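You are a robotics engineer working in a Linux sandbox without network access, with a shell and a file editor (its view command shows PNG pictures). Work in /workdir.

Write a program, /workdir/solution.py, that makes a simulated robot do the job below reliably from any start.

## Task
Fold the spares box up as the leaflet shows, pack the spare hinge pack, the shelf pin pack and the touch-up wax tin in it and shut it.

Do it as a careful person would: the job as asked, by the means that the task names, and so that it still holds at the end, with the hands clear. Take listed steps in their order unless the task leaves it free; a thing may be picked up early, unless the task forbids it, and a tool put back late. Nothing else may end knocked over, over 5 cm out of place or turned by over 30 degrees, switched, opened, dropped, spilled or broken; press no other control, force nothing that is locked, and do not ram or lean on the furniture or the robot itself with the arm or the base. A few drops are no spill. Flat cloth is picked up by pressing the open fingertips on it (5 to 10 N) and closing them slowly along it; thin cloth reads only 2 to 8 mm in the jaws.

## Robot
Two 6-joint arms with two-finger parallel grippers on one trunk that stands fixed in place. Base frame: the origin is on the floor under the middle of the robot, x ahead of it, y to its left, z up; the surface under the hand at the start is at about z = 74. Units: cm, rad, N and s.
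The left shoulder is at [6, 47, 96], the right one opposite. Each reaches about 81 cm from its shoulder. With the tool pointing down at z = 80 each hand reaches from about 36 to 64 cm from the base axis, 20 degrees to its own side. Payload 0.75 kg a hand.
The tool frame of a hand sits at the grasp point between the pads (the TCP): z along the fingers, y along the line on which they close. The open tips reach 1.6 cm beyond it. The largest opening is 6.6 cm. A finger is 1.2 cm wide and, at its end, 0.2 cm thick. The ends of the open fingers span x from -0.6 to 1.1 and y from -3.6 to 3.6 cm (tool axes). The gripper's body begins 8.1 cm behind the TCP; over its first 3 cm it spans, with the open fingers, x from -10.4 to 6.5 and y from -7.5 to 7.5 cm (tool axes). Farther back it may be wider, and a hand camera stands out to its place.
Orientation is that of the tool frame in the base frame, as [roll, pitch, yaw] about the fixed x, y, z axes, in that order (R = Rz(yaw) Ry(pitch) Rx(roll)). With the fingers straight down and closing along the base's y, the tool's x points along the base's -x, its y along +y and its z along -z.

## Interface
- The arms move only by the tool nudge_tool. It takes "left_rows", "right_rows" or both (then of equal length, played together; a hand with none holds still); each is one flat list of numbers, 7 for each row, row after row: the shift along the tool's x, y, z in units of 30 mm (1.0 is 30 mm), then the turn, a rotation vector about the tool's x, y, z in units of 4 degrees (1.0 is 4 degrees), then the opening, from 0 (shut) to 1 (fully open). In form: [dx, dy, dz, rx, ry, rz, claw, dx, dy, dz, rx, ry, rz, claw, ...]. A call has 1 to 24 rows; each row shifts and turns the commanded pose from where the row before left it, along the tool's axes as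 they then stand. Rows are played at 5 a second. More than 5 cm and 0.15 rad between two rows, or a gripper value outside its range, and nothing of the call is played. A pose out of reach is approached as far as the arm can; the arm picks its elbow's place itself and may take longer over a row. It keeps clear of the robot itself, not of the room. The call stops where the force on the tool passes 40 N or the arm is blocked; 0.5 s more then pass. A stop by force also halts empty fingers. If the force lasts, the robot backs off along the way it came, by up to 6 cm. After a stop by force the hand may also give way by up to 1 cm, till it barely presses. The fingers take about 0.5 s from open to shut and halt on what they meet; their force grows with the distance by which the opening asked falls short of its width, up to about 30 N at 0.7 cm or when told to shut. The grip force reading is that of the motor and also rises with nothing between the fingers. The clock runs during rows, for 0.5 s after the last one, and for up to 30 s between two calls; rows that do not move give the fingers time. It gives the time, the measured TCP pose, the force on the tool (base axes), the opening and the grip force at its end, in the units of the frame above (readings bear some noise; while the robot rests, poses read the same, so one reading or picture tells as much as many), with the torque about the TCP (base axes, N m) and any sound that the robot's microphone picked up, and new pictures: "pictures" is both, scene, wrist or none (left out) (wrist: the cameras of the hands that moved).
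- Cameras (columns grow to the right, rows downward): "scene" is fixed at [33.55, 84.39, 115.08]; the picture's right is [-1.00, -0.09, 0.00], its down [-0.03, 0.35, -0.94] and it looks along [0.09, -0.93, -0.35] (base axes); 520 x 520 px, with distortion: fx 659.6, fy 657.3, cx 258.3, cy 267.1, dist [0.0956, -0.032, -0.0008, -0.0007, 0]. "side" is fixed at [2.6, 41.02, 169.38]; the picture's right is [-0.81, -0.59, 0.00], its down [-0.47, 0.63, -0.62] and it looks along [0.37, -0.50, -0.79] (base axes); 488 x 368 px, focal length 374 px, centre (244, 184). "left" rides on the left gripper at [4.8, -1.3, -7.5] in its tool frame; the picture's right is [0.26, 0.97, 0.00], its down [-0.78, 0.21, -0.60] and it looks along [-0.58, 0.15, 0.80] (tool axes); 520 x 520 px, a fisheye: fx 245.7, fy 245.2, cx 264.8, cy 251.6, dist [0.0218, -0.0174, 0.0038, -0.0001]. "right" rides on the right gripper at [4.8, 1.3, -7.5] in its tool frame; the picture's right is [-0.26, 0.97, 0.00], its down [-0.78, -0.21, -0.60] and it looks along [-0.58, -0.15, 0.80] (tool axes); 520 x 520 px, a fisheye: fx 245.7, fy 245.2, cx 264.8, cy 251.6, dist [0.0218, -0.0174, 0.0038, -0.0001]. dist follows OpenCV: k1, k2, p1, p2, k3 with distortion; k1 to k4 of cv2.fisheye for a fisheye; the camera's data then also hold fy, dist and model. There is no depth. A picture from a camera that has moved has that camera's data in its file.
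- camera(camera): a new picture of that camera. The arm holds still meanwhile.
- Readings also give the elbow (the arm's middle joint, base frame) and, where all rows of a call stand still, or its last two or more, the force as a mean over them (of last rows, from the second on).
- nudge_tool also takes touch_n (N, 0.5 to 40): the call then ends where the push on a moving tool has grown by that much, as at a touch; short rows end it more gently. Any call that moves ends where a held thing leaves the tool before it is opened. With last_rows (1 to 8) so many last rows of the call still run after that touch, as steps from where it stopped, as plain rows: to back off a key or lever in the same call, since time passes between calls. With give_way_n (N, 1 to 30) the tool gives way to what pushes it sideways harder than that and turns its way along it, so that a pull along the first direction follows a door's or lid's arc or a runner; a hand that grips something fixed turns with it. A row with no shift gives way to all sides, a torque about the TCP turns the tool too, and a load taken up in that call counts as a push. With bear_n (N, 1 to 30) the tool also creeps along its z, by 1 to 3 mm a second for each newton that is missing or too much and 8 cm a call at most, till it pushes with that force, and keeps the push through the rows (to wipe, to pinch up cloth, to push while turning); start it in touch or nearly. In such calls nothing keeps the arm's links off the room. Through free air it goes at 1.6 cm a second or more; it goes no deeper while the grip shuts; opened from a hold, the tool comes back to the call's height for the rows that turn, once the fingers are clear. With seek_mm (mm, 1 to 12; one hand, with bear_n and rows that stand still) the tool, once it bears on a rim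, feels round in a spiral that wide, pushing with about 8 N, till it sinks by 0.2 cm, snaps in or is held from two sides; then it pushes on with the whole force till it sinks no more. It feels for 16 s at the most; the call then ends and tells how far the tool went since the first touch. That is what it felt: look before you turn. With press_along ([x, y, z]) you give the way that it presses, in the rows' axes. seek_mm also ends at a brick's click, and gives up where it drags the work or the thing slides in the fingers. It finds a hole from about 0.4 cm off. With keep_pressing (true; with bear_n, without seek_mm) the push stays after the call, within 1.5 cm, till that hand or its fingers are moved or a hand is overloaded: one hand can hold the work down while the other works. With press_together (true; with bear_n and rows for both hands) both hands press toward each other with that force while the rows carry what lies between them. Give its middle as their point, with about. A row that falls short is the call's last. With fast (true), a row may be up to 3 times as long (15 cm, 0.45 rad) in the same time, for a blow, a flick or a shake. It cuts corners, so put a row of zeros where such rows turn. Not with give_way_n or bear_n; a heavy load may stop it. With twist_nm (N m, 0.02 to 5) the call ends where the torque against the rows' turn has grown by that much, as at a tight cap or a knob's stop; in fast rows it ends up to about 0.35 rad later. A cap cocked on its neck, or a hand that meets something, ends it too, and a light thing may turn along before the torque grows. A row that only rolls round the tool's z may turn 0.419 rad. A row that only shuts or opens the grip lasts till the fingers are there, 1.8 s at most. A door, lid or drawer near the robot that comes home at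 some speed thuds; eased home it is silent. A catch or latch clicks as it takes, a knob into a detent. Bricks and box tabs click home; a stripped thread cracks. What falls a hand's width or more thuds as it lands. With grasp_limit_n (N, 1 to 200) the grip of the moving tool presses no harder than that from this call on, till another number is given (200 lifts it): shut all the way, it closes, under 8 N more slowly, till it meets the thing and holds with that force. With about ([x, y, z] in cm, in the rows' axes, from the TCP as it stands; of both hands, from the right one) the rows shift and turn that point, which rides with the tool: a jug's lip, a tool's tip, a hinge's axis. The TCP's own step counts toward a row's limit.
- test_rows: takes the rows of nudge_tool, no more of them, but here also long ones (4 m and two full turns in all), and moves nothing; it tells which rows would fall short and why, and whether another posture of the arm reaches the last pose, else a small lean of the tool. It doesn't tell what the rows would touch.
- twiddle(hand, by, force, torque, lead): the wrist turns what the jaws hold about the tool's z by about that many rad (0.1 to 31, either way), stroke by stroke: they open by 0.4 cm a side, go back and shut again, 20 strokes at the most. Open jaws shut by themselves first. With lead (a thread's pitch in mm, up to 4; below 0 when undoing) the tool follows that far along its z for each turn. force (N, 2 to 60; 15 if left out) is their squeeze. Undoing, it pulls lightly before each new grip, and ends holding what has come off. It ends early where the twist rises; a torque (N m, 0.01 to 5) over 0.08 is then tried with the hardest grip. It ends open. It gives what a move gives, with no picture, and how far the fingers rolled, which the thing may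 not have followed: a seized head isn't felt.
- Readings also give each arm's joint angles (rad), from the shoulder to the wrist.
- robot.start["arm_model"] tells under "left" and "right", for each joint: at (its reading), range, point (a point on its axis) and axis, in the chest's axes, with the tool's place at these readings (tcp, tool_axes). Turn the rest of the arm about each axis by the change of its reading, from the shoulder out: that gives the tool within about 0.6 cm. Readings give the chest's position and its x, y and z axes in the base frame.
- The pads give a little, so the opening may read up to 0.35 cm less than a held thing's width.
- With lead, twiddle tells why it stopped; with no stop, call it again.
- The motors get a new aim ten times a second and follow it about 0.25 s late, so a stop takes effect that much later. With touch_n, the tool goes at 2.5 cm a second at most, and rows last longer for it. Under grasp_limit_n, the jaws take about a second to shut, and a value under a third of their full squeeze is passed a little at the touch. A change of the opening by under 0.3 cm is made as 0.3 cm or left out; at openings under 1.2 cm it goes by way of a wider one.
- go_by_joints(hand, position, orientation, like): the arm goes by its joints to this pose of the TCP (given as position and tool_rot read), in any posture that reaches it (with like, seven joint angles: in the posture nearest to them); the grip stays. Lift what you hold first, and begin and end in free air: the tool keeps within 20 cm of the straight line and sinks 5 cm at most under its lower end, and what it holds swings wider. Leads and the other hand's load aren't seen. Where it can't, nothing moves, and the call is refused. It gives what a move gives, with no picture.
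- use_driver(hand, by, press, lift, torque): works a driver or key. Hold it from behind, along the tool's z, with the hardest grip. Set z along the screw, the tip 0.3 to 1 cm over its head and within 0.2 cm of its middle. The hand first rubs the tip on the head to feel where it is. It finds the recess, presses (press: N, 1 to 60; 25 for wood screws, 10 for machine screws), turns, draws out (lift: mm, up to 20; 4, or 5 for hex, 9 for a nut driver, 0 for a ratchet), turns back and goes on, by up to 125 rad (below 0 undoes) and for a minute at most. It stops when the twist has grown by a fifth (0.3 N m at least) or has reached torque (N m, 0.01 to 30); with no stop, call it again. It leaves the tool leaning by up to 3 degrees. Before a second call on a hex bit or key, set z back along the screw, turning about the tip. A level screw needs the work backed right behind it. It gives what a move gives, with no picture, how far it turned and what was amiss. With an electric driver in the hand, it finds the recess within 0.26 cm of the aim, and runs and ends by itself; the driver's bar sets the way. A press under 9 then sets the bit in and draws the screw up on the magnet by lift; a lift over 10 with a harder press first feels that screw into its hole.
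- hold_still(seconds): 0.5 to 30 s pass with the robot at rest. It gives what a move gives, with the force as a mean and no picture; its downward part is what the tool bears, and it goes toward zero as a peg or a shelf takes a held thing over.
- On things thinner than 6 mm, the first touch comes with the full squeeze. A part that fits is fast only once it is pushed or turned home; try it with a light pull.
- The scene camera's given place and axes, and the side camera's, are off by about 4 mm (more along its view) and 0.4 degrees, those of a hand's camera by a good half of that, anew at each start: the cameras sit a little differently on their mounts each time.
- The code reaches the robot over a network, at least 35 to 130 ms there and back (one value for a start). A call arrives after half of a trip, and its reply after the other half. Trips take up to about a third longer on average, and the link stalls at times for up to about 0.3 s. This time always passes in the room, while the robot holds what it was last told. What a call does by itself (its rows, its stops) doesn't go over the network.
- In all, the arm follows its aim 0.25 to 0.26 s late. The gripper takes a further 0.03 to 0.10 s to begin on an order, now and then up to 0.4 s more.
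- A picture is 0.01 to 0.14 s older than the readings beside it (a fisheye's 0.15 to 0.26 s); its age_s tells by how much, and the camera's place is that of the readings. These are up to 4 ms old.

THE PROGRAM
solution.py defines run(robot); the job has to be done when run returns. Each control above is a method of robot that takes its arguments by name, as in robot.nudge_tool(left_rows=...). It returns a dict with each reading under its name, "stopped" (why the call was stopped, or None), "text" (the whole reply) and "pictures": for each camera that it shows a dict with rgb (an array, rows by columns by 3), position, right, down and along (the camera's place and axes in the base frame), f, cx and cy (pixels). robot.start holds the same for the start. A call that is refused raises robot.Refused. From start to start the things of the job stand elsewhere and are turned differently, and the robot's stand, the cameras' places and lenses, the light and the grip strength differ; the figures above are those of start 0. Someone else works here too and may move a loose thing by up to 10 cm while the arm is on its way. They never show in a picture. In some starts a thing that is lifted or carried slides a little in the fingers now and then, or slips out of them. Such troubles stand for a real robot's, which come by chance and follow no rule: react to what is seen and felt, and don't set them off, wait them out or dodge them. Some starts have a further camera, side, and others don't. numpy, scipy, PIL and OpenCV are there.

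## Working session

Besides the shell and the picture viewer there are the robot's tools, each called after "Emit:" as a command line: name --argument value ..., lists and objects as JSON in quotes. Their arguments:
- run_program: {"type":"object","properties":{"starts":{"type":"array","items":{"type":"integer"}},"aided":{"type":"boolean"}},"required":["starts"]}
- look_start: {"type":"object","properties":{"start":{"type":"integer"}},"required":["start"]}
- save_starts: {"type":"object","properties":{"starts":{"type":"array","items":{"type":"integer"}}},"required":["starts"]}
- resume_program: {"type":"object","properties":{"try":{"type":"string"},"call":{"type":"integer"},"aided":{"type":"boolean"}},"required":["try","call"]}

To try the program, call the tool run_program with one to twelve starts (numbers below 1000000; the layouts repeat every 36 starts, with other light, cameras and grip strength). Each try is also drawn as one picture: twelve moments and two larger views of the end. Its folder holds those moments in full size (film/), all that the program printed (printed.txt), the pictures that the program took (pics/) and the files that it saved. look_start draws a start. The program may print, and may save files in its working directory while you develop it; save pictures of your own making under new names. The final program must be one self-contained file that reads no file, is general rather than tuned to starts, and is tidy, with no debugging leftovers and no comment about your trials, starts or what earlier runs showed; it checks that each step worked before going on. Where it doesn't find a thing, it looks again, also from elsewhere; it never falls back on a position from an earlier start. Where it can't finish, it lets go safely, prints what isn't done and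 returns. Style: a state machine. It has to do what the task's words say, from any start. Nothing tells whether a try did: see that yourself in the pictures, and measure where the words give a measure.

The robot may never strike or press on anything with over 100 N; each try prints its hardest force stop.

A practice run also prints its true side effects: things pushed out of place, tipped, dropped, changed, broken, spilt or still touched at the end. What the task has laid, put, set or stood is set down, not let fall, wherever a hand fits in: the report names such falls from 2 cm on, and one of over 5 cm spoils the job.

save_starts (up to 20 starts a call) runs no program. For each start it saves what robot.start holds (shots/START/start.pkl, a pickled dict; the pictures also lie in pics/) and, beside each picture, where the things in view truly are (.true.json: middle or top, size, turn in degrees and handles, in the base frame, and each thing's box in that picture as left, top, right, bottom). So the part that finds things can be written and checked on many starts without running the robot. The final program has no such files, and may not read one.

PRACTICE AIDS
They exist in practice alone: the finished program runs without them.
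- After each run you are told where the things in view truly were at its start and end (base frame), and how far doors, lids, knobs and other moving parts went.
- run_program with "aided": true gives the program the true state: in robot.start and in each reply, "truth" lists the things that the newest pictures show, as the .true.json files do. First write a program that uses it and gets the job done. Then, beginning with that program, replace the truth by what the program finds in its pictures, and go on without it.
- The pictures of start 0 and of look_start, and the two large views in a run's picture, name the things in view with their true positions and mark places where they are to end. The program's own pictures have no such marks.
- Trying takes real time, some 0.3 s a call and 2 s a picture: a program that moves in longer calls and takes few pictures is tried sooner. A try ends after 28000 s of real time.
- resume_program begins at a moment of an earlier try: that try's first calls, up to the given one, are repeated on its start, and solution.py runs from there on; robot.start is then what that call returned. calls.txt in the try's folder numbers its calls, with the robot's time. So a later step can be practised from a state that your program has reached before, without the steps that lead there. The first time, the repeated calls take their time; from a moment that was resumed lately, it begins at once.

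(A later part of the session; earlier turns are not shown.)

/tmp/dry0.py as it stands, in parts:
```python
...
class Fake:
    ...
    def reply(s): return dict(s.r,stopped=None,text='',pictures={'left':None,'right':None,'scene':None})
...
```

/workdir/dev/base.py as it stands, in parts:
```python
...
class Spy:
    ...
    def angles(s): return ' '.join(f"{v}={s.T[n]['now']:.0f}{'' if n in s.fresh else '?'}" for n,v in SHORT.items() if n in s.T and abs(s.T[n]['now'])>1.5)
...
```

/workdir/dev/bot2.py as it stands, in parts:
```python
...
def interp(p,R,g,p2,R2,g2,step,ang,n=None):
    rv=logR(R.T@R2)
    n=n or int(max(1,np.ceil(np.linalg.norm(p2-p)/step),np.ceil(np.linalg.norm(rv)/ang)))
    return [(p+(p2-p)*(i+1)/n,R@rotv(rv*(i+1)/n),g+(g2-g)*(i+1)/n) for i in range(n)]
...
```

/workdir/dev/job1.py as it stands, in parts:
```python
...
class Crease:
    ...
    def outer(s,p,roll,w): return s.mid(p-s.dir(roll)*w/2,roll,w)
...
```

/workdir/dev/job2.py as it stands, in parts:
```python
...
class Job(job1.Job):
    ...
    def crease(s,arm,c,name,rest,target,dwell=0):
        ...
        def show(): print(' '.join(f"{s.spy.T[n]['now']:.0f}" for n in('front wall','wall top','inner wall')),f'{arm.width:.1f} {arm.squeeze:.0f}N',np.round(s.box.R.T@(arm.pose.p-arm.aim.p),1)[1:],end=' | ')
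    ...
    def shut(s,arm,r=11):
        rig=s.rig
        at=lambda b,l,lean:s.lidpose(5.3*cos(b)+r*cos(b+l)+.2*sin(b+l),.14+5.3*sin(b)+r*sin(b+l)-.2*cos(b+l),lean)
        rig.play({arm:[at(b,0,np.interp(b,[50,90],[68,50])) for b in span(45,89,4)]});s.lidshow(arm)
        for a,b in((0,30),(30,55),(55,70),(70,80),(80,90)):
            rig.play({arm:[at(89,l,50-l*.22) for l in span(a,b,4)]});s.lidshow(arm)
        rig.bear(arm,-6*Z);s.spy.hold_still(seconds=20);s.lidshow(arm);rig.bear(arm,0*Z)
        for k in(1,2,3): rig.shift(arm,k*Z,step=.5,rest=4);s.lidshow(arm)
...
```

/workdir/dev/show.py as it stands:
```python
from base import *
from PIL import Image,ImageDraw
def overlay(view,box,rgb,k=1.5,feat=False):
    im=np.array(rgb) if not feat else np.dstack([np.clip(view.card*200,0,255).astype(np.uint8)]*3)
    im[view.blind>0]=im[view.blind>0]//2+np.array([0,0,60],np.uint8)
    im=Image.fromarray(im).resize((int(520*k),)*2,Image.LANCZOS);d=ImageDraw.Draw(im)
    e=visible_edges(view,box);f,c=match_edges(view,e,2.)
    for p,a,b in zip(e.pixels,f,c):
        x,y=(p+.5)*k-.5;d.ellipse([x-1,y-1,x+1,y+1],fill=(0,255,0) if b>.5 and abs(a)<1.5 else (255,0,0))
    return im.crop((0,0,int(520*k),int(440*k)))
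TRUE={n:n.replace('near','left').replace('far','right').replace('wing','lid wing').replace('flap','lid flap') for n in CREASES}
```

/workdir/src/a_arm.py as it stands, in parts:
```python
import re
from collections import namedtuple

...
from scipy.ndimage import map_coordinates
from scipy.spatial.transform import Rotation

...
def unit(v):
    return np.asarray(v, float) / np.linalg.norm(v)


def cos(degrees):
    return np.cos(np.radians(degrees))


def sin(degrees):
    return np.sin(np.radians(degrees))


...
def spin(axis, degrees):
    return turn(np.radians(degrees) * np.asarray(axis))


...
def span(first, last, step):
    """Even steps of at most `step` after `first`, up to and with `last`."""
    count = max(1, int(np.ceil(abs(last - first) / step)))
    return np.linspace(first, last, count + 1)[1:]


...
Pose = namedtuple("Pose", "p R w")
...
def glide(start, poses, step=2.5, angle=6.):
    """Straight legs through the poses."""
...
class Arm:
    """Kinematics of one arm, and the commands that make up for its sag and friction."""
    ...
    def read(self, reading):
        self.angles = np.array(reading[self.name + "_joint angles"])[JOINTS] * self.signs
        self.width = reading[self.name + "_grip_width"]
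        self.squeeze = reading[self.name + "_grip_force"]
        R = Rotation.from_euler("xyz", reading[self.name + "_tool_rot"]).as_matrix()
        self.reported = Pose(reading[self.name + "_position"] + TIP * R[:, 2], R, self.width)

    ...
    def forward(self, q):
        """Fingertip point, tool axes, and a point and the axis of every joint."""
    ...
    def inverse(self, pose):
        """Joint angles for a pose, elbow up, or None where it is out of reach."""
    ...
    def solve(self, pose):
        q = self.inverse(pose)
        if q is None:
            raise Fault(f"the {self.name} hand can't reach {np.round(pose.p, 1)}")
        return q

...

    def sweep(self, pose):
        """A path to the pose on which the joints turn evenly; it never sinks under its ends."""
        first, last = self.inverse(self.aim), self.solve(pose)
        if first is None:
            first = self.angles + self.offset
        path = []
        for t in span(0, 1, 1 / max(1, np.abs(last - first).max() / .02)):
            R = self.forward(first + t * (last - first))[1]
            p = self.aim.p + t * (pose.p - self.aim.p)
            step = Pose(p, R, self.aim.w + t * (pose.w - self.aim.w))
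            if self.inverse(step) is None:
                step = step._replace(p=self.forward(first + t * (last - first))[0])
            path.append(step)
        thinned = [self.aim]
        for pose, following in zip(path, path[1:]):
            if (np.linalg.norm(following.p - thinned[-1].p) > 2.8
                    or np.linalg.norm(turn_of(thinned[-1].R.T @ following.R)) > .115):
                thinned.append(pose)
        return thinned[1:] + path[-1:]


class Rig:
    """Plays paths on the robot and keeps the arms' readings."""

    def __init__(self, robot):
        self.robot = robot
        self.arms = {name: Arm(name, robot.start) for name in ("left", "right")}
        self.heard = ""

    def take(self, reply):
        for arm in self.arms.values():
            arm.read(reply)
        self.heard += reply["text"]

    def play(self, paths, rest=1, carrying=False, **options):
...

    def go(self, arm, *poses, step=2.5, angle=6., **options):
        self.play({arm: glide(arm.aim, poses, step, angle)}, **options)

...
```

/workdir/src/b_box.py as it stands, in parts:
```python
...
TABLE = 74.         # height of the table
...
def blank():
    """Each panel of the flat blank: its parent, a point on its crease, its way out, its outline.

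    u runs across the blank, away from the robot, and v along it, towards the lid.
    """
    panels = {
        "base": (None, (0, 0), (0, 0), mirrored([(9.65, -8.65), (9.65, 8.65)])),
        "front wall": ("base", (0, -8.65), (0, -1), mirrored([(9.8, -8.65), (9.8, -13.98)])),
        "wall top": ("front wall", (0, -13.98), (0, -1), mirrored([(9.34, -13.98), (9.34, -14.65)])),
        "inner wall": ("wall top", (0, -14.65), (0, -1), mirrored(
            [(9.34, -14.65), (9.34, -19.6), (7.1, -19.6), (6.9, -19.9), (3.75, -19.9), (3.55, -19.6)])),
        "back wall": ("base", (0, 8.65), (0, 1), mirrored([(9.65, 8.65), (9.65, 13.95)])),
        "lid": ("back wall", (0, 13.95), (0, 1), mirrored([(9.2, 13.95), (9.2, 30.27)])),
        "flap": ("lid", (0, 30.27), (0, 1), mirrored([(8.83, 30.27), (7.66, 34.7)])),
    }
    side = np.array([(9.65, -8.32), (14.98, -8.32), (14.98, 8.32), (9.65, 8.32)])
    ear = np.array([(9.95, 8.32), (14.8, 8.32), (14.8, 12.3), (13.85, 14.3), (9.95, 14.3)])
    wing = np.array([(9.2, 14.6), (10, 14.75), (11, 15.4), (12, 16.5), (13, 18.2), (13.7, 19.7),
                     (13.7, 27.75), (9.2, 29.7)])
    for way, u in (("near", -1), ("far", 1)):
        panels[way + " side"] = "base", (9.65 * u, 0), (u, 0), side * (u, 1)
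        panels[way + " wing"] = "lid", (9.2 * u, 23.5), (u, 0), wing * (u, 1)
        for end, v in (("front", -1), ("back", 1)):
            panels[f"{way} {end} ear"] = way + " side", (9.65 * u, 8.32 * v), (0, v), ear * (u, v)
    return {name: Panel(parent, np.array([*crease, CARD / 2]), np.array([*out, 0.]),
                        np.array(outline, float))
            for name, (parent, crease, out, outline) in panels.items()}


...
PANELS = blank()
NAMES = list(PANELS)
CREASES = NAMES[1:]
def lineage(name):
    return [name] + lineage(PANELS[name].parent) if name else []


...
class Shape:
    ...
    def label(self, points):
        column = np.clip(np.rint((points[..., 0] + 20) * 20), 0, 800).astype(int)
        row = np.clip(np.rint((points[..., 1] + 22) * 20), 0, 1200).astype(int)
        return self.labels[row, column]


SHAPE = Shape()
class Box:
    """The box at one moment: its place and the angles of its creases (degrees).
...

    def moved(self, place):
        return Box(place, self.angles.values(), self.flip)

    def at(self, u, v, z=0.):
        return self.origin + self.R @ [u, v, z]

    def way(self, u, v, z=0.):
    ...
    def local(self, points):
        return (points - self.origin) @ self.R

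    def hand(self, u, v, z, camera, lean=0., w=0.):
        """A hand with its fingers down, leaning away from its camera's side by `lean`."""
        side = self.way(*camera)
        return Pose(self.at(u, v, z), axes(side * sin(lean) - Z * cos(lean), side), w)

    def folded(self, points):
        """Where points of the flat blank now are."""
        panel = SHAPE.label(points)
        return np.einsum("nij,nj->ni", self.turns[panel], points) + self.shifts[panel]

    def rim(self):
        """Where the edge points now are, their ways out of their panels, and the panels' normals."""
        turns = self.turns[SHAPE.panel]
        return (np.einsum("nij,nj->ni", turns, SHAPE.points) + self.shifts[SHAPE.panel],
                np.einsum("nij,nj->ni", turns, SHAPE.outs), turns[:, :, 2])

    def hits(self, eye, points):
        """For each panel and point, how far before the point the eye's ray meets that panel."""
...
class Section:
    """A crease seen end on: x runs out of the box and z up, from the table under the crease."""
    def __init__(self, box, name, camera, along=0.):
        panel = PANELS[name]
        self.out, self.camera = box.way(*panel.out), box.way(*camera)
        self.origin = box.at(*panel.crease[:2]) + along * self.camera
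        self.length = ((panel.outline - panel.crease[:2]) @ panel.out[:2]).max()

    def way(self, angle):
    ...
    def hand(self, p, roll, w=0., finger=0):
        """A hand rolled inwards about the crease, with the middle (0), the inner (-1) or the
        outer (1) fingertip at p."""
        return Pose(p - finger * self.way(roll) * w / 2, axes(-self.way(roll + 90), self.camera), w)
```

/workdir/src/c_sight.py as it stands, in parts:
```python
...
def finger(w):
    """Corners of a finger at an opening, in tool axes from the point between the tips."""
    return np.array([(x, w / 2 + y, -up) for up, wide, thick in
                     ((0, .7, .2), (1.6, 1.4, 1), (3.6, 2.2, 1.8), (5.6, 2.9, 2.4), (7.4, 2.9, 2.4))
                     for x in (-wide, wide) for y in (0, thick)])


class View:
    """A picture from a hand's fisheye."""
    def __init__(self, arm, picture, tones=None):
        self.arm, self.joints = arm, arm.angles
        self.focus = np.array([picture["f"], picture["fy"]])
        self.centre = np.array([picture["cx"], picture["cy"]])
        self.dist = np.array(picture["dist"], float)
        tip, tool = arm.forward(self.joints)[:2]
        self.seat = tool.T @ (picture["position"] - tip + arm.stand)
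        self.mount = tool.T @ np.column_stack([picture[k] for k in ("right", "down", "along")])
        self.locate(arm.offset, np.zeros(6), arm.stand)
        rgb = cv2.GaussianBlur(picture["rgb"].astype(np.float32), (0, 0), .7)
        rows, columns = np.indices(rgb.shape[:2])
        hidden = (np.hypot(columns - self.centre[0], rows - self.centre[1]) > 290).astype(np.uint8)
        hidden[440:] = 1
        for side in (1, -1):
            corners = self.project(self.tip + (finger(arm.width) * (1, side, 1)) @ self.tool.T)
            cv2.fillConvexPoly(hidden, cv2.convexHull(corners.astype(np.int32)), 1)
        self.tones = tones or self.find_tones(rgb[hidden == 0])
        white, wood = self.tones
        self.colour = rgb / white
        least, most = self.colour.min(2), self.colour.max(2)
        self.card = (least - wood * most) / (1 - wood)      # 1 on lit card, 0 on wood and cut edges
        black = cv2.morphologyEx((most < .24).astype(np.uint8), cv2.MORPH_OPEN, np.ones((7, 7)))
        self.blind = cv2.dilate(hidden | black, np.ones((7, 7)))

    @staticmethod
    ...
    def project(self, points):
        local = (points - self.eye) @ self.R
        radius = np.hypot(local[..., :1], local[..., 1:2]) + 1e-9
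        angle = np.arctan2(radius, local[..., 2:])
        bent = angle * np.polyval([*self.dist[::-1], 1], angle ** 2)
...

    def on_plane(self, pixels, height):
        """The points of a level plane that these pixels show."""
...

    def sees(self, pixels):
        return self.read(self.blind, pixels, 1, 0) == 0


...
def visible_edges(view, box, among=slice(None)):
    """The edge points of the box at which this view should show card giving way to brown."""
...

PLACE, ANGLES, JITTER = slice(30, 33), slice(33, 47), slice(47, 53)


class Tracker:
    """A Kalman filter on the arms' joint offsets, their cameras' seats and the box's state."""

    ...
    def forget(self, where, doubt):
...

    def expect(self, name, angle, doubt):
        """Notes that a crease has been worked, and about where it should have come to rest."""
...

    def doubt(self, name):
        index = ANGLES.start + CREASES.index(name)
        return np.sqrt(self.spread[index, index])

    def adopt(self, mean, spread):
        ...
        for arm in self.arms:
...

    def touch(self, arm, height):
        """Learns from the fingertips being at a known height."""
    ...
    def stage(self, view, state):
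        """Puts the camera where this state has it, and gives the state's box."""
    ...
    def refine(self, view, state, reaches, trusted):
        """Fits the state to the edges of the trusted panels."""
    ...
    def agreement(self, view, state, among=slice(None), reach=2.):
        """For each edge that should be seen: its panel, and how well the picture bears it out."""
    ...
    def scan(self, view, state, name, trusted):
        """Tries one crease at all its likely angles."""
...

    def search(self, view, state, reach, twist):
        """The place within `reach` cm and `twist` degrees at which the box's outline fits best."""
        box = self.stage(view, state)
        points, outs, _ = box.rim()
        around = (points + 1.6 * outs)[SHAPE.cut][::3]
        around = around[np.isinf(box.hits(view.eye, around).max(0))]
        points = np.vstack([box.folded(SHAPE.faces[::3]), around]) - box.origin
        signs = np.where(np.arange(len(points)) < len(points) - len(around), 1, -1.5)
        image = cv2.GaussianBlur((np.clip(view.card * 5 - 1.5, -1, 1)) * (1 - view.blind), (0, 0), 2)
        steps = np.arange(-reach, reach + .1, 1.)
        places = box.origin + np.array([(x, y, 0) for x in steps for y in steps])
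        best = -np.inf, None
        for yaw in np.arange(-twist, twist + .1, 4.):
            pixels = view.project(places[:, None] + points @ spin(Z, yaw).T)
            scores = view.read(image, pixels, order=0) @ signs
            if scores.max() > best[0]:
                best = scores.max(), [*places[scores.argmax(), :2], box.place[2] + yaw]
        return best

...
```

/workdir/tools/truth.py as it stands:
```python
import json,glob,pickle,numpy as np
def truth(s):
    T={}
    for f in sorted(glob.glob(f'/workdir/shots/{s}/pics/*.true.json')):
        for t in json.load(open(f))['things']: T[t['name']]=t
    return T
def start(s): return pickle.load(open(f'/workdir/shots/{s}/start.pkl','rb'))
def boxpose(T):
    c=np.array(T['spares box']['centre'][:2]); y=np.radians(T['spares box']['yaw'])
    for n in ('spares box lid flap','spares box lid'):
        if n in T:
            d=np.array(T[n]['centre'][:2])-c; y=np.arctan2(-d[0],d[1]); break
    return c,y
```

```bash
cd /workdir; mkdir -p old; cp -r src old/src5; cp -r dev old/dev5; python3 - <<'E'
s=open('src/a_arm.py').read()
s=s.replace("import re\n","import copy\nimport re\n").replace("from scipy.spatial.transform import Rotation","from scipy.optimize import least_squares\nfrom scipy.spatial import cKDTree\nfrom scipy.spatial.transform import Rotation")
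i=s.index('    def sweep(self, pose):');j=s.index('class Rig:')
s=s[:i]+'''    def sweep(self, start, end):
        """A straight path on which the joints turn evenly."""
        first, last = self.inverse(start), self.solve(end)
        if first is None:
            first = self.angles + self.offset
        count = max(np.abs(last - first).max() / .08, np.linalg.norm(end.p - start.p) / 2.6, 1)
        path = []
        for t in span(0, 1, 1 / count):
            tip, R = self.forward(first + t * (last - first))[:2]
            pose = Pose(start.p + t * (end.p - start.p), R, start.w + t * (end.w - start.w))
            path.append(pose._replace(p=tip) if self.inverse(pose) is None else pose)
        return path


class Hand(Arm):
    """An arm on the rig, with the simple motions that the steps are made of."""

    def __init__(self, rig, name):
        super().__init__(name, rig.robot.start)
        self.rig = rig

    def play(self, path, **options):
        self.rig.play({self: path}, **options)

    def go(self, *poses, step=2.5, angle=6., **options):
        self.play(glide(self.aim, poses, step, angle), **options)

    def shift(self, by, **options):
        self.go(self.aim._replace(p=self.aim.p + by), **options)

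    def grip(self, width, **options):
        self.play([self.aim._replace(w=width)], **options)

    def bear(self, force):
        """Makes the hand exert this force where it is."""
        self.load = force
        self.play([self.aim] * 3, rest=0)

    def relax(self):
        self.load = self.trim = np.zeros(3)

    def settle(self, ways, within=.12):
        """Trims the aim till the hand is where it is meant to be, along the given ways."""
        ways = np.atleast_2d(ways)
        for _ in range(3):
            lag = ways @ (self.aim.p - self.pose.p)
            if np.linalg.norm(lag) < within:
                return
            self.trim = self.trim + np.clip(lag, -.8, .8) @ ways
            self.play([self.aim])

    def wait(self, seconds):
        if seconds:
            self.rig.take(self.rig.robot.hold_still(seconds=seconds))


class Ghost(Hand):
    """Stands in for a hand to find out through which poses a move would take it."""

    def __init__(self):
        self.poses, self.aim, self.width = [], None, 5.

    def play(self, path, **options):
        self.poses += path
        self.aim = path[-1]

    def go(self, *poses, **options):
        self.play(list(poses))

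    def settle(self, ways, within=0):
        pass

    def wait(self, seconds):
        pass


'''+s[j:]
s=s[:s.index('    def go(self, arm, *poses')].rstrip()+'\n'
s=s.replace('''        self.arms = {name: Arm(name, robot.start) for name in ("left", "right")}
        self.heard = ""
''','''        self.hands = [Hand(self, name) for name in ("left", "right")]
        self.clicks = 0
''').replace('''        for arm in self.arms.values():
            arm.read(reply)
        self.heard += reply["text"]
''','''        for hand in self.hands:
            hand.read(reply)
        self.clicks += "".join(re.findall("heard:.*", reply["text"])).count("click")
''')
open('src/a_arm.py','w').write(s)

s=open('src/b_box.py').read()
s=s.replace('''    def moved(self, place):
        return Box(place, self.angles.values(), self.flip)
''','''    def moved(self, place):
        return Box(place, self.angles.values(), self.flip)

    def bent(self, angles):
        return Box(self.place, {**self.angles, **angles}.values(), self.flip)
''')
s=s.replace('''    def rim(self):''','''    def cloud(self):
        """Points all over the card."""
        return np.vstack([self.rim()[0][::2], self.folded(SHAPE.faces)])

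    def rim(self):''')
s=s.replace('''        self.length = ((panel.outline - panel.crease[:2]) @ panel.out[:2]).max()
''','''        line = panel.crease + along * np.array([*camera, 0]) + np.outer(span(0, 17, .05), panel.out)
        self.length = .05 * (SHAPE.label(line) == NAMES.index(name)).sum()
''')
open('src/b_box.py','w').write(s)

s=open('src/c_sight.py').read()
s=s.replace('''        self.blind = cv2.dilate(hidden | black, np.ones((7, 7)))
''','''        self.hidden = cv2.dilate(hidden, np.ones((7, 7)))
        self.blind = self.hidden | cv2.dilate(black, np.ones((7, 7)))

    def imagined(self, pose):
        """The same camera, without a picture, with the hand at another pose."""
        view = copy.copy(self)
        view.joints, view.blind = self.arm.solve(pose) - self.arm.offset, self.hidden
        return view
''')
i=s.index('    def search(self, view, state, reach, twist):')
s=s[:i]+'''    def search(self, view, reach, twist):
        """The state with the box where its outline fits best, within so many cm and degrees."""
        state = self.mean.copy()
        box = self.stage(view, state)
        points, outs, _ = box.rim()
        around = (points + 1.6 * outs)[SHAPE.cut][::3]
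        around = around[np.isinf(box.hits(view.eye, around).max(0))]
        points = np.vstack([box.folded(SHAPE.faces[::3]), around]) - box.origin
        signs = np.where(np.arange(len(points)) < len(points) - len(around), 1, -1.5)
        image = cv2.GaussianBlur(view.whiteness(), (0, 0), 2)
        steps = np.linspace(-reach, reach, 2 * min(int(reach), 13) + 1)
        places = box.origin + np.array([(x, y, 0) for x in steps for y in steps])
        best = -np.inf
        for yaw in np.arange(-twist, twist + .1, 4.):
            pixels = view.project(places[:, None] + points @ spin(Z, yaw).T)
            scores = view.read(image, pixels, order=0) @ signs
            if scores.max() > best:
                best, state[PLACE] = scores.max(), [*places[scores.argmax(), :2], box.place[2] + yaw]
        return state

    def fit(self, view, state, reaches):
        """Fits the state to a picture: first the panels that are well known, then the others."""
        trusted = np.array([all(self.doubt(k) < UNSURE for k in lineage(name)[:-1]) for name in NAMES])
        state, spread = self.refine(view, state, reaches, trusted)
        for k, name in enumerate(NAMES):
            if not trusted[k]:
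                trusted[k] = True
                if self.doubt(name) >= UNSURE:
                    self.scan(view, state, name, trusted)
                    state, spread = self.refine(view, state, (3,), trusted)
        state, spread = self.refine(view, state, (4, 3, 2.5), trusted)
        panels, fits = self.agreement(view, state)
        seen = {name for k, name in enumerate(NAMES)
                if fits[panels == k].sum() > max(3, .5 * (panels == k).sum())}
        surprise = (state - self.mean) @ np.linalg.solve(self.spread, state - self.mean)
        return Fit(fits.sum() / (len(fits) + 10) - max(0, surprise - 60) / 300, state, spread, seen)

    def adopt_fit(self, view, fit):
        """Takes the fit over, but for the doubtful creases that the picture doesn't show."""
        unseen = [(name, angle, self.doubt(name)) for name, angle in self.box.angles.items()
                  if self.doubt(name) >= UNSURE and name not in fit.seen]
        self.adopt(fit.state, fit.spread)
        self.stage(view, fit.state)
        for guess in unseen:
            self.expect(*guess)

    def see(self, view, reach=0):
        """Takes in a picture; with a reach (cm), the box is looked for that far off if need be."""
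        self.mean[JITTER] = 0
        self.forget(JITTER, [.06] * 3 + [.002] * 3)
        fit = self.fit(view, self.mean.copy(), (14, 9, 6, 4))
        if fit.quality < .7 and reach:
            loose = copy.copy(self)
            loose.spread = self.spread.copy()
            loose.forget(PLACE, [9, 9, 30])
            found = self.search(view, reach, 44)
            others = [tracker.fit(view, found.copy(), (20, 14, 9, 6, 4)) for tracker in (self, loose)]
            fit = max(fit, others[0], others[1]._replace(quality=others[1].quality - .04),
                      key=lambda f: f.quality)
        self.quality = fit.quality
        if fit.quality > .55:
            self.adopt_fit(view, fit)
        return fit.quality > .55

    def worth(self, view, names):
        """How much a picture from an imagined view would tell of the box's place and these creases."""
        box = self.stage(view, self.mean)
        edges = visible_edges(view, box)
        wanted = [*range(PLACE.start, PLACE.stop), *(ANGLES.start + CREASES.index(n) for n in names)]
        slopes = self.slopes(view, box, edges)[edges.cut][:, wanted] * ([.1, .1, .5] + [1.5] * len(names))
        doubts = np.diag(np.linalg.inv(.05 * slopes.T @ slopes + .02 * np.eye(len(wanted))))
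        return -np.log(doubts + .1).sum() + np.log(1 + edges.cut.sum())
'''
s=s.replace('''slice(47, 53)
''','''slice(47, 53)
UNSURE = 5          # degrees of doubt from which a crease's angle has to be searched for

Fit = namedtuple("Fit", "quality state spread seen")
''')
s=s.replace('''    def sees(self, pixels):''','''    def whiteness(self):
        """1 for card and paper, -1 for wood and 0 where nothing can be seen."""
        share = self.colour.min(2) / (self.colour.max(2) + 1e-3)
        return np.clip(5 * (share - self.tones[1]) / (1 - self.tones[1]) - 2, -1, 1) * (1 - self.blind)

    def sees(self, pixels):''')
s=s.replace('''    def doubt(self, name):''','''    def loosen(self, place, angles):
        """Allows for the box having shifted, and for these creases having moved by so much."""
        more = np.zeros(len(self.mean))
        more[PLACE] = place, place, 4 * place
        more[ANGLES] = [angles.get(name, .1 + .8 * (abs(angle) > 1.5)) for name, angle in self.box.angles.items()]
        self.spread += np.diag(more ** 2)

    def doubt(self, name):''')
open('src/c_sight.py','w').write(s)
E
cat > src/d_room.py <<'E'


# ---------------------------------------------------------------------------------- the room

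class Solid:
    """A convex obstacle: what lies behind all of its faces, each given by a normal and a point."""

    def __init__(self, *faces):
        self.normals = np.array([normal for normal, _ in faces])
        self.offsets = np.array([normal @ point for normal, point in faces])

    def gap(self, points, shifts=np.zeros((1, 3))):
        """The least distance of the points, for each shift of them."""
        inside = (self.normals @ points.T).astype(np.float32)[:, None]
        moved = (shifts @ self.normals.T - self.offsets).astype(np.float32).T[..., None]
        return (inside + moved).max(0).min(1, initial=99)


PLATFORM = Solid((X, 17 * X), (Z, 83.3 * Z), (-Z, 78.3 * Z))      # on which the arms stand

# corners of the gripper's rail, wrist, fisheye and camera mount, in tool axes from the tips
BODY = np.array([(x, y, -up) for xs, ys, ups in (
    ((-2.3, 2.3), (-7.5, -3.7, 3.7, 7.5), (9.1, 11.4)), ((-3.5, 3.5), (-4, 4), (15, 22)),
    ((6.5,), (-3, 3), (8.2, 12)), ((-5, -11), (-3, 3), (12.6, 16.6)))
    for x in xs for y in ys for up in ups])


def hand_points(poses):
    return np.vstack([pose.p + np.vstack([finger(pose.w), finger(pose.w) * (1, -1, 1), BODY]) @ pose.R.T
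                      for pose in poses])


def table_evidence(views, box, points):
    """How white (1) or wooden (-1) these points look on the whole, leaving the box aside."""
    total = count = 0
    for view in views:
        value = view.read(view.whiteness(), view.project(points), order=0)
        value *= np.isinf(box.hits(view.eye, points).max(0))
        total, count = total + value, count + (value != 0)
    return total / np.maximum(count, 1)


def find_table_edge(views, box):
    """What lies short of the table's near edge, as an obstacle to anything that needs the table."""
    points = np.array([(x, y, TABLE) for x in np.arange(12, 40, .5) for y in np.arange(-40, 41, 2.)])
    white = table_evidence(views, box, points)
    white[SHAPE.label(box.local(points)) >= 0] = -1
    ways = [spin(Z, yaw) @ X for yaw in np.arange(-24, 25, 1.5)]
    _, way, x = max(((np.sum(white[(points - x * X) @ way < 0]), way, x)
                     for way in ways for x in np.arange(6, 38, .5)), key=lambda edge: edge[0])
    return Solid((way, x * X))


def find_leaflet(views, box):
    """The leaflet, which stands like an easel behind the box, from its white lower border."""
    across = np.linspace(-20, 20, 21)
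    inside = [(h * .4, s, h) for s in across for h in (.4, 1.)] + \
             [(h * .4, s, h) for s in (-20.3, 20.3) for h in range(2, 12)]
    outside = [(d, s, 0) for s in across for d in (-.5, -1.5)] + \
              [(h * .4, s, h) for s in (-22.5, 22.5) for h in np.arange(.5, 5.5, .5)]
    points = np.array(inside + outside)
    signs = np.repeat([1, -1], [len(inside), len(outside)])
    images = []
    for view in views:
        blank = np.zeros(view.blind.shape, np.uint8)
        for k, panel in enumerate(PANELS.values()):
            corners = np.column_stack([panel.outline, 0 * panel.outline[:, 0]])
            cv2.fillPoly(blank, [view.project(corners @ box.turns[k].T + box.shifts[k]).astype(np.int32)], 1)
        images.append(np.where(cv2.dilate(blank, np.ones((5, 5))), -1, view.whiteness()))
    best = np.array([64., 0, 0])
    for reach, steps in (((22, 30, 32), (1.5, 3, 4)), ((1.5, 3, 4), (.3, .6, .8))):
        xs, ys, yaws = (np.arange(c - r, c + r + .01, s) for c, r, s in zip(best, reach, steps))
        feet = np.array([(x, y, TABLE) for x in xs for y in ys])
        scores = np.array([sum(view.read(image, view.project(feet[:, None] + points @ spin(Z, yaw).T), order=0)
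                               for view, image in zip(views, images)) @ signs for yaw in yaws])
        yaw, foot = np.unravel_index(scores.argmax(), scores.shape)
        best = np.array([*feet[foot, :2], yaws[yaw]])
    if scores.max() < .3 * len(points) * len(views):
        return None
    foot, (back, along, _) = np.array([*best[:2], TABLE]), spin(Z, best[2]).T
    return Solid((Z * sin(19) - back * cos(19), foot), (along, foot + 21.5 * along),
                 (-along, foot - 21.5 * along), (back, foot + 20 * back), (Z, foot + 27 * Z))


class Item:
    """A thing to be packed: its looks, its place in the box and where it was last seen."""

    def __init__(self, name, size, berth, tint):
        self.name, self.size, self.berth, self.tint = name, size, berth, tint
        self.round = size[0] == size[1]
        self.centre, self.yaw, self.lying, self.error = None, 0., size, np.inf

    def corners(self, centre, yaw, lying, lowest=0.):
        """The corners of the item, standing on `centre` with this length, width and height."""
        plan = [(x, y) for x in (-1, 1) for y in (-1, 1)]
        if self.round:
            plan = [(cos(a), sin(a)) for a in range(0, 360, 20)]
        points = np.array([(x / 2, y / 2, z) for x, y in plan for z in (lowest, 1)])
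        return centre + (points * lying) @ spin(Z, yaw).T

    def points(self):
        return self.corners(self.centre, self.yaw, self.lying)

    def solid(self):
        length, width, _ = spin(Z, self.yaw).T * np.array(self.lying)[:, None] / 2
        return Solid((Z, self.centre + self.lying[2] * Z),
                     *((unit(way), self.centre + way) for way in (length, -length, width, -width)))

    def outlines(self, view):
        """The convex outlines (pixels) of the patches of the item's colour."""
        red, green, blue = np.log(view.colour + .03).transpose(2, 0, 1)
        mask = (self.tint(red - green, blue - green) & (view.hidden == 0)).astype(np.uint8)
        mask = cv2.morphologyEx(mask, cv2.MORPH_CLOSE, np.ones((5, 5)))
        patches = cv2.findContours(mask, cv2.RETR_EXTERNAL, cv2.CHAIN_APPROX_SIMPLE)[0]
        hulls = sorted(map(cv2.convexHull, patches), key=cv2.contourArea)[-3:]
        return [hull[:, 0].astype(float) for hull in hulls if cv2.contourArea(hull) > 60]

    def sighting(self, view):
        """The best fit of the item's shape to a patch: error (cm), centre, yaw and how it lies."""
        ways = np.array([(cos(a), sin(a)) for a in range(0, 360, 15)]).T
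        length, width, height = self.size
        shapes = [(self.size, 0, 0), (self.size, 1, 0)] if self.round else \
            [(self.size, 0, 0), ((length, height, width), 0, .05), ((width, height, length), 0, .05)]
        best = np.inf, None, 0, None
        for outline in self.outlines(view):
            flat = view.on_plane(outline, TABLE + height)
            middle, (a, b), yaw = cv2.minAreaRect(flat[:, :2].astype(np.float32))
            if not (12 < middle[0] < 90 and abs(middle[1]) < 75 and max(a, b) < 2.5 * length):
                continue
            scale = np.linalg.norm(view.eye - flat.mean(0)) / view.focus[0]
            for lying, lowest, odds in shapes:
                def misfit(place):
                    corners = self.corners(np.array([*place[:2], TABLE]), place[2], lying, lowest)
                    return scale * ((view.project(corners) @ ways).max(0) - (outline @ ways).max(0))

                for start in (yaw, yaw + 90)[:1 if self.round else 2]:
                    fit = least_squares(misfit, [*middle, start], x_scale=[1, 1, 10], max_nfev=15)
                    error = np.sqrt(np.mean(fit.fun ** 2)) + odds
                    if error < best[0]:
                        best = error, np.array([*fit.x[:2], TABLE]), fit.x[2], lying
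        return best

    def spot(self, view):
        """Notes the item's place if the picture shows it better than the pictures before."""
        sighting = self.sighting(view)
        if sighting[0] < min(self.error, .9):
            self.error, self.centre, self.yaw, self.lying = sighting


def items():
    return [Item("spare hinge pack", (9.5, 5., 2.4), (3.6, 0), lambda red, blue: (red < -.12) & (blue > .12)),
            Item("shelf pin pack", (6., 4.2, 2.2), (-3.8, -3.1), lambda red, blue: red > .42),
            Item("touch-up wax tin", (4.8, 4.8, 2.4), (-3.8, 3.3),
                 lambda red, blue: (red < -.1) & (blue < .03) & (blue > red - .03))]
E
cat > /tmp/it.py <<'E'
import sys,time,json;sys.path[:0]=['/workdir/dev','/workdir/tools']
from show import *
import truth
for s in range(36):
    st=truth.start(s);T=truth.truth(s);I=items();out=[]
    for n in('left','right'):
        arm=Arm(n,st);v=View(arm,st['pictures'][n])
        for it in I:
            e,c,y,l=it.sighting(v);t=T[it.name];px=v.project(np.array(t['centre']));vis=v.sees(px[None])[0]
            if c is not None and e<.9:out.append(f"{it.name.split()[-2][:3]}{e:.2f}/{np.linalg.norm(c[:2]-t['centre'][:2]):.0f}"+('' if it.round else f"/{(y-t['yaw']+90)%180-90:.0f}")+('' if l==it.size else '!'))
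            elif vis and np.linalg.norm(v.eye-t['centre'])<52:out.append(f"{it.name.split()[-2][:3]}MISS")
    print(s,*out)
E
time python3 /tmp/it.py
```

```text
0 pin0.43/3/-21!
1 pin0.69/3/-75 hin0.36/1/2 pin0.17/1/3
2 pin0.63/4/-31 wax0.22/2 hin0.61/2/-5 pin0.05/2/-2
3 hin0.46/1/-1 pin0.17/0/3 wax0.48/2 hin0.26/1/1 pin0.54/3/43!
4 pin0.45/3/2 wax0.17/2 hin0.67/2/6 pin0.13/1/4
5 wax0.45/7 hin0.14/1/5 pin0.18/2/2
6 hin0.35/0/-3 pin0.31/3/88! wax0.60/123
7 pin0.76/3/-70 hin0.52/2/5 pin0.14/2/3
8 wax0.23/2 pin0.12/1/-3
9 hin0.22/1/-2 pin0.21/1/-2
10 pin0.12/2/1 hin0.51/1/5 pin0.04/2/2
11 hinMISS wax0.16/2 hin0.29/1/-0 pin0.21/2/-1
12 pin0.30/3/-0 hin0.45/2/2 pin0.12/2/1
13 wax0.34/2 hin0.41/3/1 pin0.12/2/1
14 hin0.66/4/-4 wax0.19/3 hin0.31/2/0 pin0.23/2/-0
15 hinMISS pin0.37/2/-3!
16 hin0.78/3/-4 wax0.23/1 hin0.30/1/-2 pin0.19/0/-3
17 wax0.13/1 hin0.44/0/-1 pin0.18/0/-1
18 wax0.31/3 hin0.84/2/-16! pin0.17/1/-3
19 wax0.24/2 pin0.48/1/7
20 wax0.25/2 pin0.13/1/-3
21 waxMISS pin0.34/0/3
22 pin0.16/0/-2 hinMISS pin0.14/1/-2
23 pin0.82/3/14 wax0.20/2 hin0.47/1/7! pin0.12/1/-1
24 hin0.59/2/2 pin0.12/4/-0
25 pin0.49/1/-0 wax0.73/1 hinMISS pin0.17/2/-1
26 wax0.13/3 hin0.78/2/0 pin0.17/1/1
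27 pin0.46/6/4 hinMISS pin0.15/1/-0
28 hin0.78/2/42! pin0.13/1/-1
29 pin0.43/3/21 hin0.28/3/-1 pin0.08/3/-1
30 wax0.25/1 hin0.42/2/-6 pin0.13/1/-5
31 hin0.35/1/0 pin0.18/1/-1
32 pin0.77/3/4 wax0.20/1 hin0.57/2/9! pin0.09/2/5
33 pin0.31/2/-2 wax0.44/1 hin0.89/1/1 pin0.04/1/2
34 hin0.35/2/-0 pin0.32/3/-11!
35 pin0.80/6/-4 hin0.51/3/7 pin0.10/3/2
real	0m15.526s
user	0m13.763s
sys	0m0.458s
```

```bash
cd /workdir; cat > src/e_moves.py <<'E'


# ---------------------------------------------------------------------------------- moves
# Each move takes the box as last seen and a hand, and begins and ends in free air. `end` is -1 for
# the hand that works from the front wall's end of the box and 1 for the one at the lid's end.

def raised(pose, height):
    """The pose with its tips at this height over the table."""
    return pose._replace(p=np.array([*pose.p[:2], TABLE + height]))


def press(box, hand, end, v, lean, force=18., u=0., z=CARD):
    """Puts the shut fingertips on the card and keeps pressing. It ends in touch."""
    def at(height):
        return box.hand(u, v, height + .6 * sin(lean), (0, -end), lean)

    hand.go(at(z + 8))
    hand.go(at(z + 1), step=1.5, rest=0)
    hand.go(at(z), step=.3, rest=0)
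    hand.bear(-force * Z)


def clamp(box, hand, end, u, v, lean):
    """Grips a standing side at its foot and keeps pressing it on the table. It ends in touch."""
    def at(height, w):
        return box.hand(9.65 * u, v, height + .6 * sin(lean), (0, -end), lean, w)

    hand.go(at(8, 4.5))
    hand.go(at(1.2, 4.5), step=1.5, rest=0)
    hand.go(at(.8, 4.5), at(.8, 0), grasp_limit_n=200)
    hand.go(at(CARD, 0), step=.3, rest=0)
    hand.bear(-16 * Z)


def let_go(hand):
    """Ends a press or a clamp."""
    hand.bear(0 * Z)
    if hand.width > .1:
        hand.grip(3)
    hand.shift(9 * Z, step=1.5, rest=0)


def waypoints(box, place):
    far = max(np.linalg.norm((place - box.place)[:2]) / 1.2, abs(place[2] - box.place[2]) / 3, 1)
    return [box.moved(box.place + t * (place - box.place)) for t in span(0, 1, 1 / far)]


def drag(box, hand, place, end, v, lean):
    """Shifts the flat blank under the fingertips; this can't turn it."""
    press(box, hand, end, v, lean, 10)
    way = np.array([*(place - box.place)[:2], 0])
    hand.load = -10 * Z + 3 * unit(way)
    hand.shift(way, step=.7, rest=2)
    hand.bear(0 * Z)
    hand.shift(9 * Z, step=1.5, rest=0)


def slide(box, hand, place, u, v, camera, lean):
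    """Takes a standing wall by its faces and slides the box to a place."""
    hand.go(box.hand(u, v, 9, camera, lean, 4.5))
    hand.go(box.hand(u, v, 3, camera, lean, 4.5), step=1.2, rest=0)
    hand.grip(0, rest=2, grasp_limit_n=200)
    hand.play([stop.hand(u, v, 3, camera, lean) for stop in waypoints(box, place)], rest=2)
    hand.grip(3.5)
    hand.shift(6 * Z, step=1.5, rest=0)


def prise(box, hand, name, camera, along=0.):
    """Pins the card beside a crease with one finger, and prises the panel up with the other."""
    cut, rest = Section(box, name, camera, along), box[name]
    edge = cut.length * cos(rest) + CARD / 2 * sin(rest)
    gap, roll = min(.6, (OPEN - edge) * .32), -3 if rest < 3 else -2.2
    above = cut.hand(cut.at(1.5, 8), 0, OPEN)
    hand.go(above)
    hand.go(*(cut.hand(cut.at(edge + gap, z), roll, OPEN, 1) for z in (8, 1.5)), step=1.2, rest=0)
    hand.go(cut.hand(cut.at(edge + gap, .6), roll, OPEN, 1), step=.3)
    hand.settle(cut.out)
    pivot = cut.at(edge + gap - OPEN, .2)
    hand.go(cut.hand(pivot, roll, OPEN, -1), step=.2, rest=0)
    hand.relax()
    hand.load = -22 * Z
    closing = [cut.hand(pivot, angle, OPEN - gap * min(k, 2) / 2, -1)._replace(w=OPEN - .4 * k) for k, angle
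               in zip((1, 1, 2, 2, 3, 3, 4, 4), (-2.4, -2.2, -1.8, -1.4, -1, -.4, .5, 2))]
    hand.play([hand.aim] * 4 + closing, rest=0, grasp_limit_n=10)
    w, top = hand.width, 32 if rest < 3 else 52
    pivot = hand.aim.p - cut.way(2) * w / 2
    hand.play([cut.hand(pivot, angle, w, -1)._replace(w=0) for angle in span(2, top, 4)], rest=0)
    hand.play([cut.hand(pivot, angle, w, -1)._replace(w=hand.width - .6)
               for angle in span(top, max(top - 33, 8), 6)], rest=0)
    hand.relax()
    hand.play([hand.aim] * 2 + [hand.aim._replace(w=min(OPEN, w + .7))] * 2
              + [Pose(hand.aim.p + z * Z, hand.aim.R, OPEN) for z in (.5, 1, 1.5)], rest=0)
    hand.go(above, step=1.5, rest=0)


def fold_over(box, hand, name, camera, along, lean, top, dwell):
    """Leads a raised panel over with one pad, far past upright, since the card springs back."""
    cut, rest, w = Section(box, name, camera, along), box[name], 6.5
    R, radius = box.hand(0, 0, 0, camera, lean).R, cut.length - 1.3

    def at(angle, clear=0.):
        x, z = radius * cos(angle), CARD / 2 + radius * sin(angle) - CARD / 2 * cos(angle)
        if angle <= 90:
            x = cut.length * cos(angle)
            z = max(.7, cut.length * sin(angle) - np.interp(angle, (30, 90), (2, 1.2)))
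        return Pose(cut.at(x + CARD / 2 * sin(angle) + clear - w / 2, z), R, w)

    hand.go(raised(at(rest, .9), 8))
    hand.go(at(rest, .9), step=1.2, rest=0)
    hand.go(at(rest), step=.4, rest=0)
    hand.play([at(angle) for angle in span(rest, top - 12, 5)], rest=0)
    hand.load = 4 * cut.way(top + 90)
    hand.play([at(angle) for angle in span(top - 12, top, 3)], rest=2)
    hand.settle(cut.way(top + 90), .1)
    hand.wait(dwell)
    hand.relax()
    hand.play([at(angle) for angle in span(top, min(75, top - 70), 7)], rest=0)
    hand.go(raised(hand.aim, 8), rest=0)


def sweep_ear(box, hand, name, lean, top):
    """Sweeps an ear of a standing side into the box with the back of the shut fingers."""
    u, v = np.sign(PANELS[name].crease[:2])

    def at(angle):
        clear = 1.15 * abs(cos(angle)) + 1.2 * abs(sin(angle)) + CARD / 2
        return box.hand(u * (9.65 - 3.8 * sin(angle) + clear * cos(angle)),
                        v * (8.32 + 3.8 * cos(angle) + clear * sin(angle)), 3.3, (0, -v), lean)

    angle = box[name] - 20
    hand.go(raised(at(angle), 8))
    hand.go(at(angle), step=1.2, rest=0)
    for goal in (max(100, angle + 10), top):
        hand.load = 3 * box.way(-u * cos(goal - 15), -v * sin(goal - 15))
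        hand.play([at(a) for a in span(angle, goal, 6)])
        angle = goal
    hand.wait(15)
    hand.relax()
    hand.play([at(a) for a in span(top, 60, 8)], rest=0)
    hand.go(raised(hand.aim, 8), rest=0)


def wall_section(box):
    """The front wall's crease, its points at a radius and angle, and where the inner wall ends."""
    cut = Section(box, "front wall", (-1, 0))
    _, v, z = box.local(box.folded(np.array([[0, -19.55, CARD / 2]])))[0]
    return cut, lambda radius, angle: cut.at(0, CARD / 2) + radius * cut.way(angle), (-8.65 - v, z)


def scoop_wall(box, hand):
    """Gets under the raised inner wall and lifts it, with the front wall behind it."""
    cut, arc, (x, _) = wall_section(box)
    path = [cut.at(x + 1.6, 6.5), cut.at(x + 1.6, .5), cut.at(x - .3, .5),
            *(arc(np.interp(a, (0, 105), (9.7, 8.1)), a) for a in range(15, 106, 15)), arc(8.8, 80), arc(8, 45)]
    hand.go(cut.hand(path[0], -32))
    hand.go(*(cut.hand(p, -32) for p in path[1:]), step=.7, angle=4, rest=0)
    hand.go(cut.hand(cut.at(8.5, 7), -25), cut.hand(cut.at(8.5, 11), -20), step=1.2, rest=0)


def break_wall_top(box, hand):
    """Grips the wall deep by its faces and rolls the wrist, which breaks its stiff top crease."""
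    cut, arc, (x, z) = wall_section(box)
    slowly = dict(step=.7, angle=4, rest=0, grasp_limit_n=200)
    hand.go(cut.hand(cut.at(x + .1, z + 2), -20, 5))
    hand.go(*(cut.hand(arc(4.6, a), roll, w) for a, roll, w in
              ((42, -20, 4), (42, -20, 2), (45, -20, 0), (45, -19, 0))), **slowly)
    hand.go(cut.hand(arc(4.8, 35), 0), cut.hand(arc(5, 25), 20), **slowly)
    hand.load = -3 * Z
    hand.go(cut.hand(arc(5.1, 17), 35), cut.hand(arc(5.1, 15), 48), **slowly)
    hand.wait(8)
    hand.relax()
    hand.go(cut.hand(arc(5.3, 26), 15), cut.hand(arc(5.5, 28), 15, 5), **slowly)
    hand.go(cut.hand(cut.at(7.2, 2.2), 0, OPEN, 1), cut.hand(cut.at(7.2, 10), 0, OPEN, 1), step=1., rest=0)


def roll_wall_over(box, hand):
    """Leads the front wall up with the outer finger and the inner wall down with the inner one."""
    cut, arc, _ = wall_section(box)
    slowly = dict(step=.7, angle=4, rest=0, grasp_limit_n=200)
    hand.go(cut.hand(cut.at(7.2, 10), 0, OPEN, 1))
    hand.go(cut.hand(cut.at(7.2, 2.2), 0, OPEN, 1), cut.hand(cut.at(6, 1.8), -25, OPEN, 1), **slowly)
    hand.go(*(cut.hand(arc(4.7, a) + CARD / 2 * cut.way(a - 90), np.interp(a, (30, 85), (-25, -40)), OPEN, 1)
              for a in (25, 45, 60, 75, 88)), **slowly)
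    for x, z, roll, w, less, load in ((.2, 4.8, -40, 4.2, 0, 0), (.14, 4.8, -20, 3.8, 0, 0),
                                      (.14, 4.6, 0, 3.4, .1, 2), (.2, 2.5, 0, 3.3, 0, 2), (.2, .75, 0, 3.3, 0, 0),
                                      (.14, .75, 0, 2.4, .3, 0), (.14, .75, 0, 1, 1, 0)):
        hand.load = -load * Z
        hand.go(cut.hand(cut.at(x, z), roll, w, 1)._replace(w=w - less), **slowly)
    hand.grip(0, rest=3)
    hand.grip(2.5)
    hand.shift(8 * Z, step=1., rest=0)


def lock_wall(box, hand, height, roll):
    """Squeezes the doubled wall and rocks it, so that its tabs click into their slots."""
    cut = Section(box, "front wall", (-1, 0))
    hand.go(cut.hand(cut.at(-.35, 9), 0, 5))
    hand.go(cut.hand(cut.at(-.35, height), 0, 5), step=1., rest=0)
    hand.grip(0, rest=3, grasp_limit_n=200)
    hand.go(cut.hand(hand.aim.p, roll), angle=2, rest=2)
    hand.go(cut.hand(hand.aim.p, 0), angle=2)
    hand.grip(3)
    hand.shift(7 * Z, step=1.2, rest=0)


def lid_section(box):
    """The back wall's crease, and where the lid ends as a radius and an angle about it."""
    _, v, z = box.local(box.folded(np.array([[0, 30.2, CARD / 2]])))[0] - (0, 8.65, CARD / 2)
    return Section(box, "back wall", (-1, 0)), np.hypot(v, z), np.degrees(np.arctan2(z, v))


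def scoop_lid(box, hand, x, z, top, radius):
    """Gets under the lid's end, which is at x and z, and swings it up. Gives the poses by angle."""
    cut = lid_section(box)[0]
    z = max(z - 2.5, .45)
    lean, first, reach = min(62, 46 + 5 * z), np.degrees(np.arctan2(z, x - 1)), np.hypot(z, x - 1)

    def at(angle):
        r = np.interp(angle, (first, first + 12, 65), (reach, reach - 2, radius))
        return cut.hand(cut.at(0, CARD / 2) + r * cut.way(angle) + .2 * cut.way(angle - 90),
                        -np.interp(angle, (first, first + 12, 50, 90), (lean, 66, 66, 50)))

    hand.go(cut.hand(cut.at(x + 2, z + 9), -lean))
    hand.go(cut.hand(cut.at(x + 2, z), -lean), cut.hand(cut.at(x - 1, z), -lean), step=1.2)
    hand.play([at(angle) for angle in span(first, top, 3)], rest=2)
    return at


def raise_back_wall(box, hand):
    """Stands the back wall and the lid up, and lets them spring back."""
    _, v, z = box.local(box.folded(np.array([[0, 34.65, CARD / 2]])))[0]
    at = scoop_lid(box, hand, v - 8.65, z, 92, 16.3)
    hand.wait(3)
    hand.play([at(angle) for angle in span(92, 38, 5)], rest=0)
    hand.shift(box.way(0, 9), rest=0)


def lay_lid_back(box, hand):
    """Lays the lid on the table, where its wings and flap can be worked."""
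    cut, _, angle = lid_section(box)

    def at(a):
        return cut.hand(cut.at(0, .3) + 20 * cut.way(a), 0)

    hand.go(raised(at(angle + 8), 21.6 * sin(angle) + 8))
    hand.go(at(angle + 8), rest=0)
    hand.play([at(a) for a in span(angle + 8, 0, 4)])
    hand.wait(15)
    hand.play([at(a) for a in span(0, 40, 5)], rest=0)


def lift_lid(box, hand, top):
    """Lifts the lid by its flap, so that it stays far enough off the table to get under it."""
    (cut, radius, rest), flap = lid_section(box), box["flap"]

    def at(angle, w, clear=0.):
        p = cut.at(0, 0) + radius * cut.way(angle) + (2.4 + clear) * cut.way(angle + flap)
        return cut.hand(p, angle + flap - 90, w)

    hand.go(at(rest, 4, 6))
    hand.go(at(rest, 4), step=1.2, rest=0)
    hand.grip(0, rest=2, grasp_limit_n=200)
    hand.play([at(angle, 0) for angle in span(rest, top, 3)])
    hand.wait(8)
    hand.play([at(angle, 0) for angle in span(top, 25, 4)])
    hand.go(at(25, 5), at(25, 5, 6), rest=0)


def astride_fold(box, gap, w=6.5):
    """Open jaws on the fold between back wall and lid, with the lid `gap` degrees from shut.

    The upper finger brings the lid down and the lower one keeps the back wall upright.
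    """
    cut, lean = lid_section(box)[0], np.interp(gap, (0, 22, 90), (22, 35, 50))
    radius = min(5.8, (6.5 * cos(lean) - CARD / 2) / max(cos(gap), .1)) if gap > 22 else \
        (6.5 * cos(lean) - CARD / 2) / cos(gap)
    return cut.hand(cut.at(0, 5.44) + radius * cut.way(180 - gap) + CARD / 2 * cut.way(90 - gap), -lean, w, -1)


def bring_lid_over(box, hand, gap):
    """Stands the lid up and brings it over till it is `gap` degrees from shut. It ends in touch."""
    _, radius, angle = lid_section(box)
    scoop_lid(box, hand, radius * cos(angle), radius * sin(angle), 89, 14.8)
    hand.wait(20)
    hand.go(astride_fold(box, 90, 0), astride_fold(box, 90), step=1.)
    hand.play([astride_fold(box, g) for g in span(90, gap, 3.5)], rest=3)


def on_flap(box, gap, flap, radius):
    """Shut fingers with their upper corner on the flap, at a radius from its crease."""
    cut = lid_section(box)[0]
    p = cut.at(0, 5.44) + 16.32 * cut.way(180 - gap) + radius * cut.way(180 - gap + flap)
    p = p + CARD / 2 * cut.way(90 - gap + flap) - box.way(0, .4, .4)
    return box.hand(*box.local(p), (0, 1), 45)


def tuck_reach(box, hand):
    """The poses that the hand at the front needs for tucking the flap in."""
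    hand.go(*(on_flap(box, *pose) for pose in ((24, 20, 4), (24, 108, 2.4), (11, 110, 1.6))))
E
```

```text
(no output)
```

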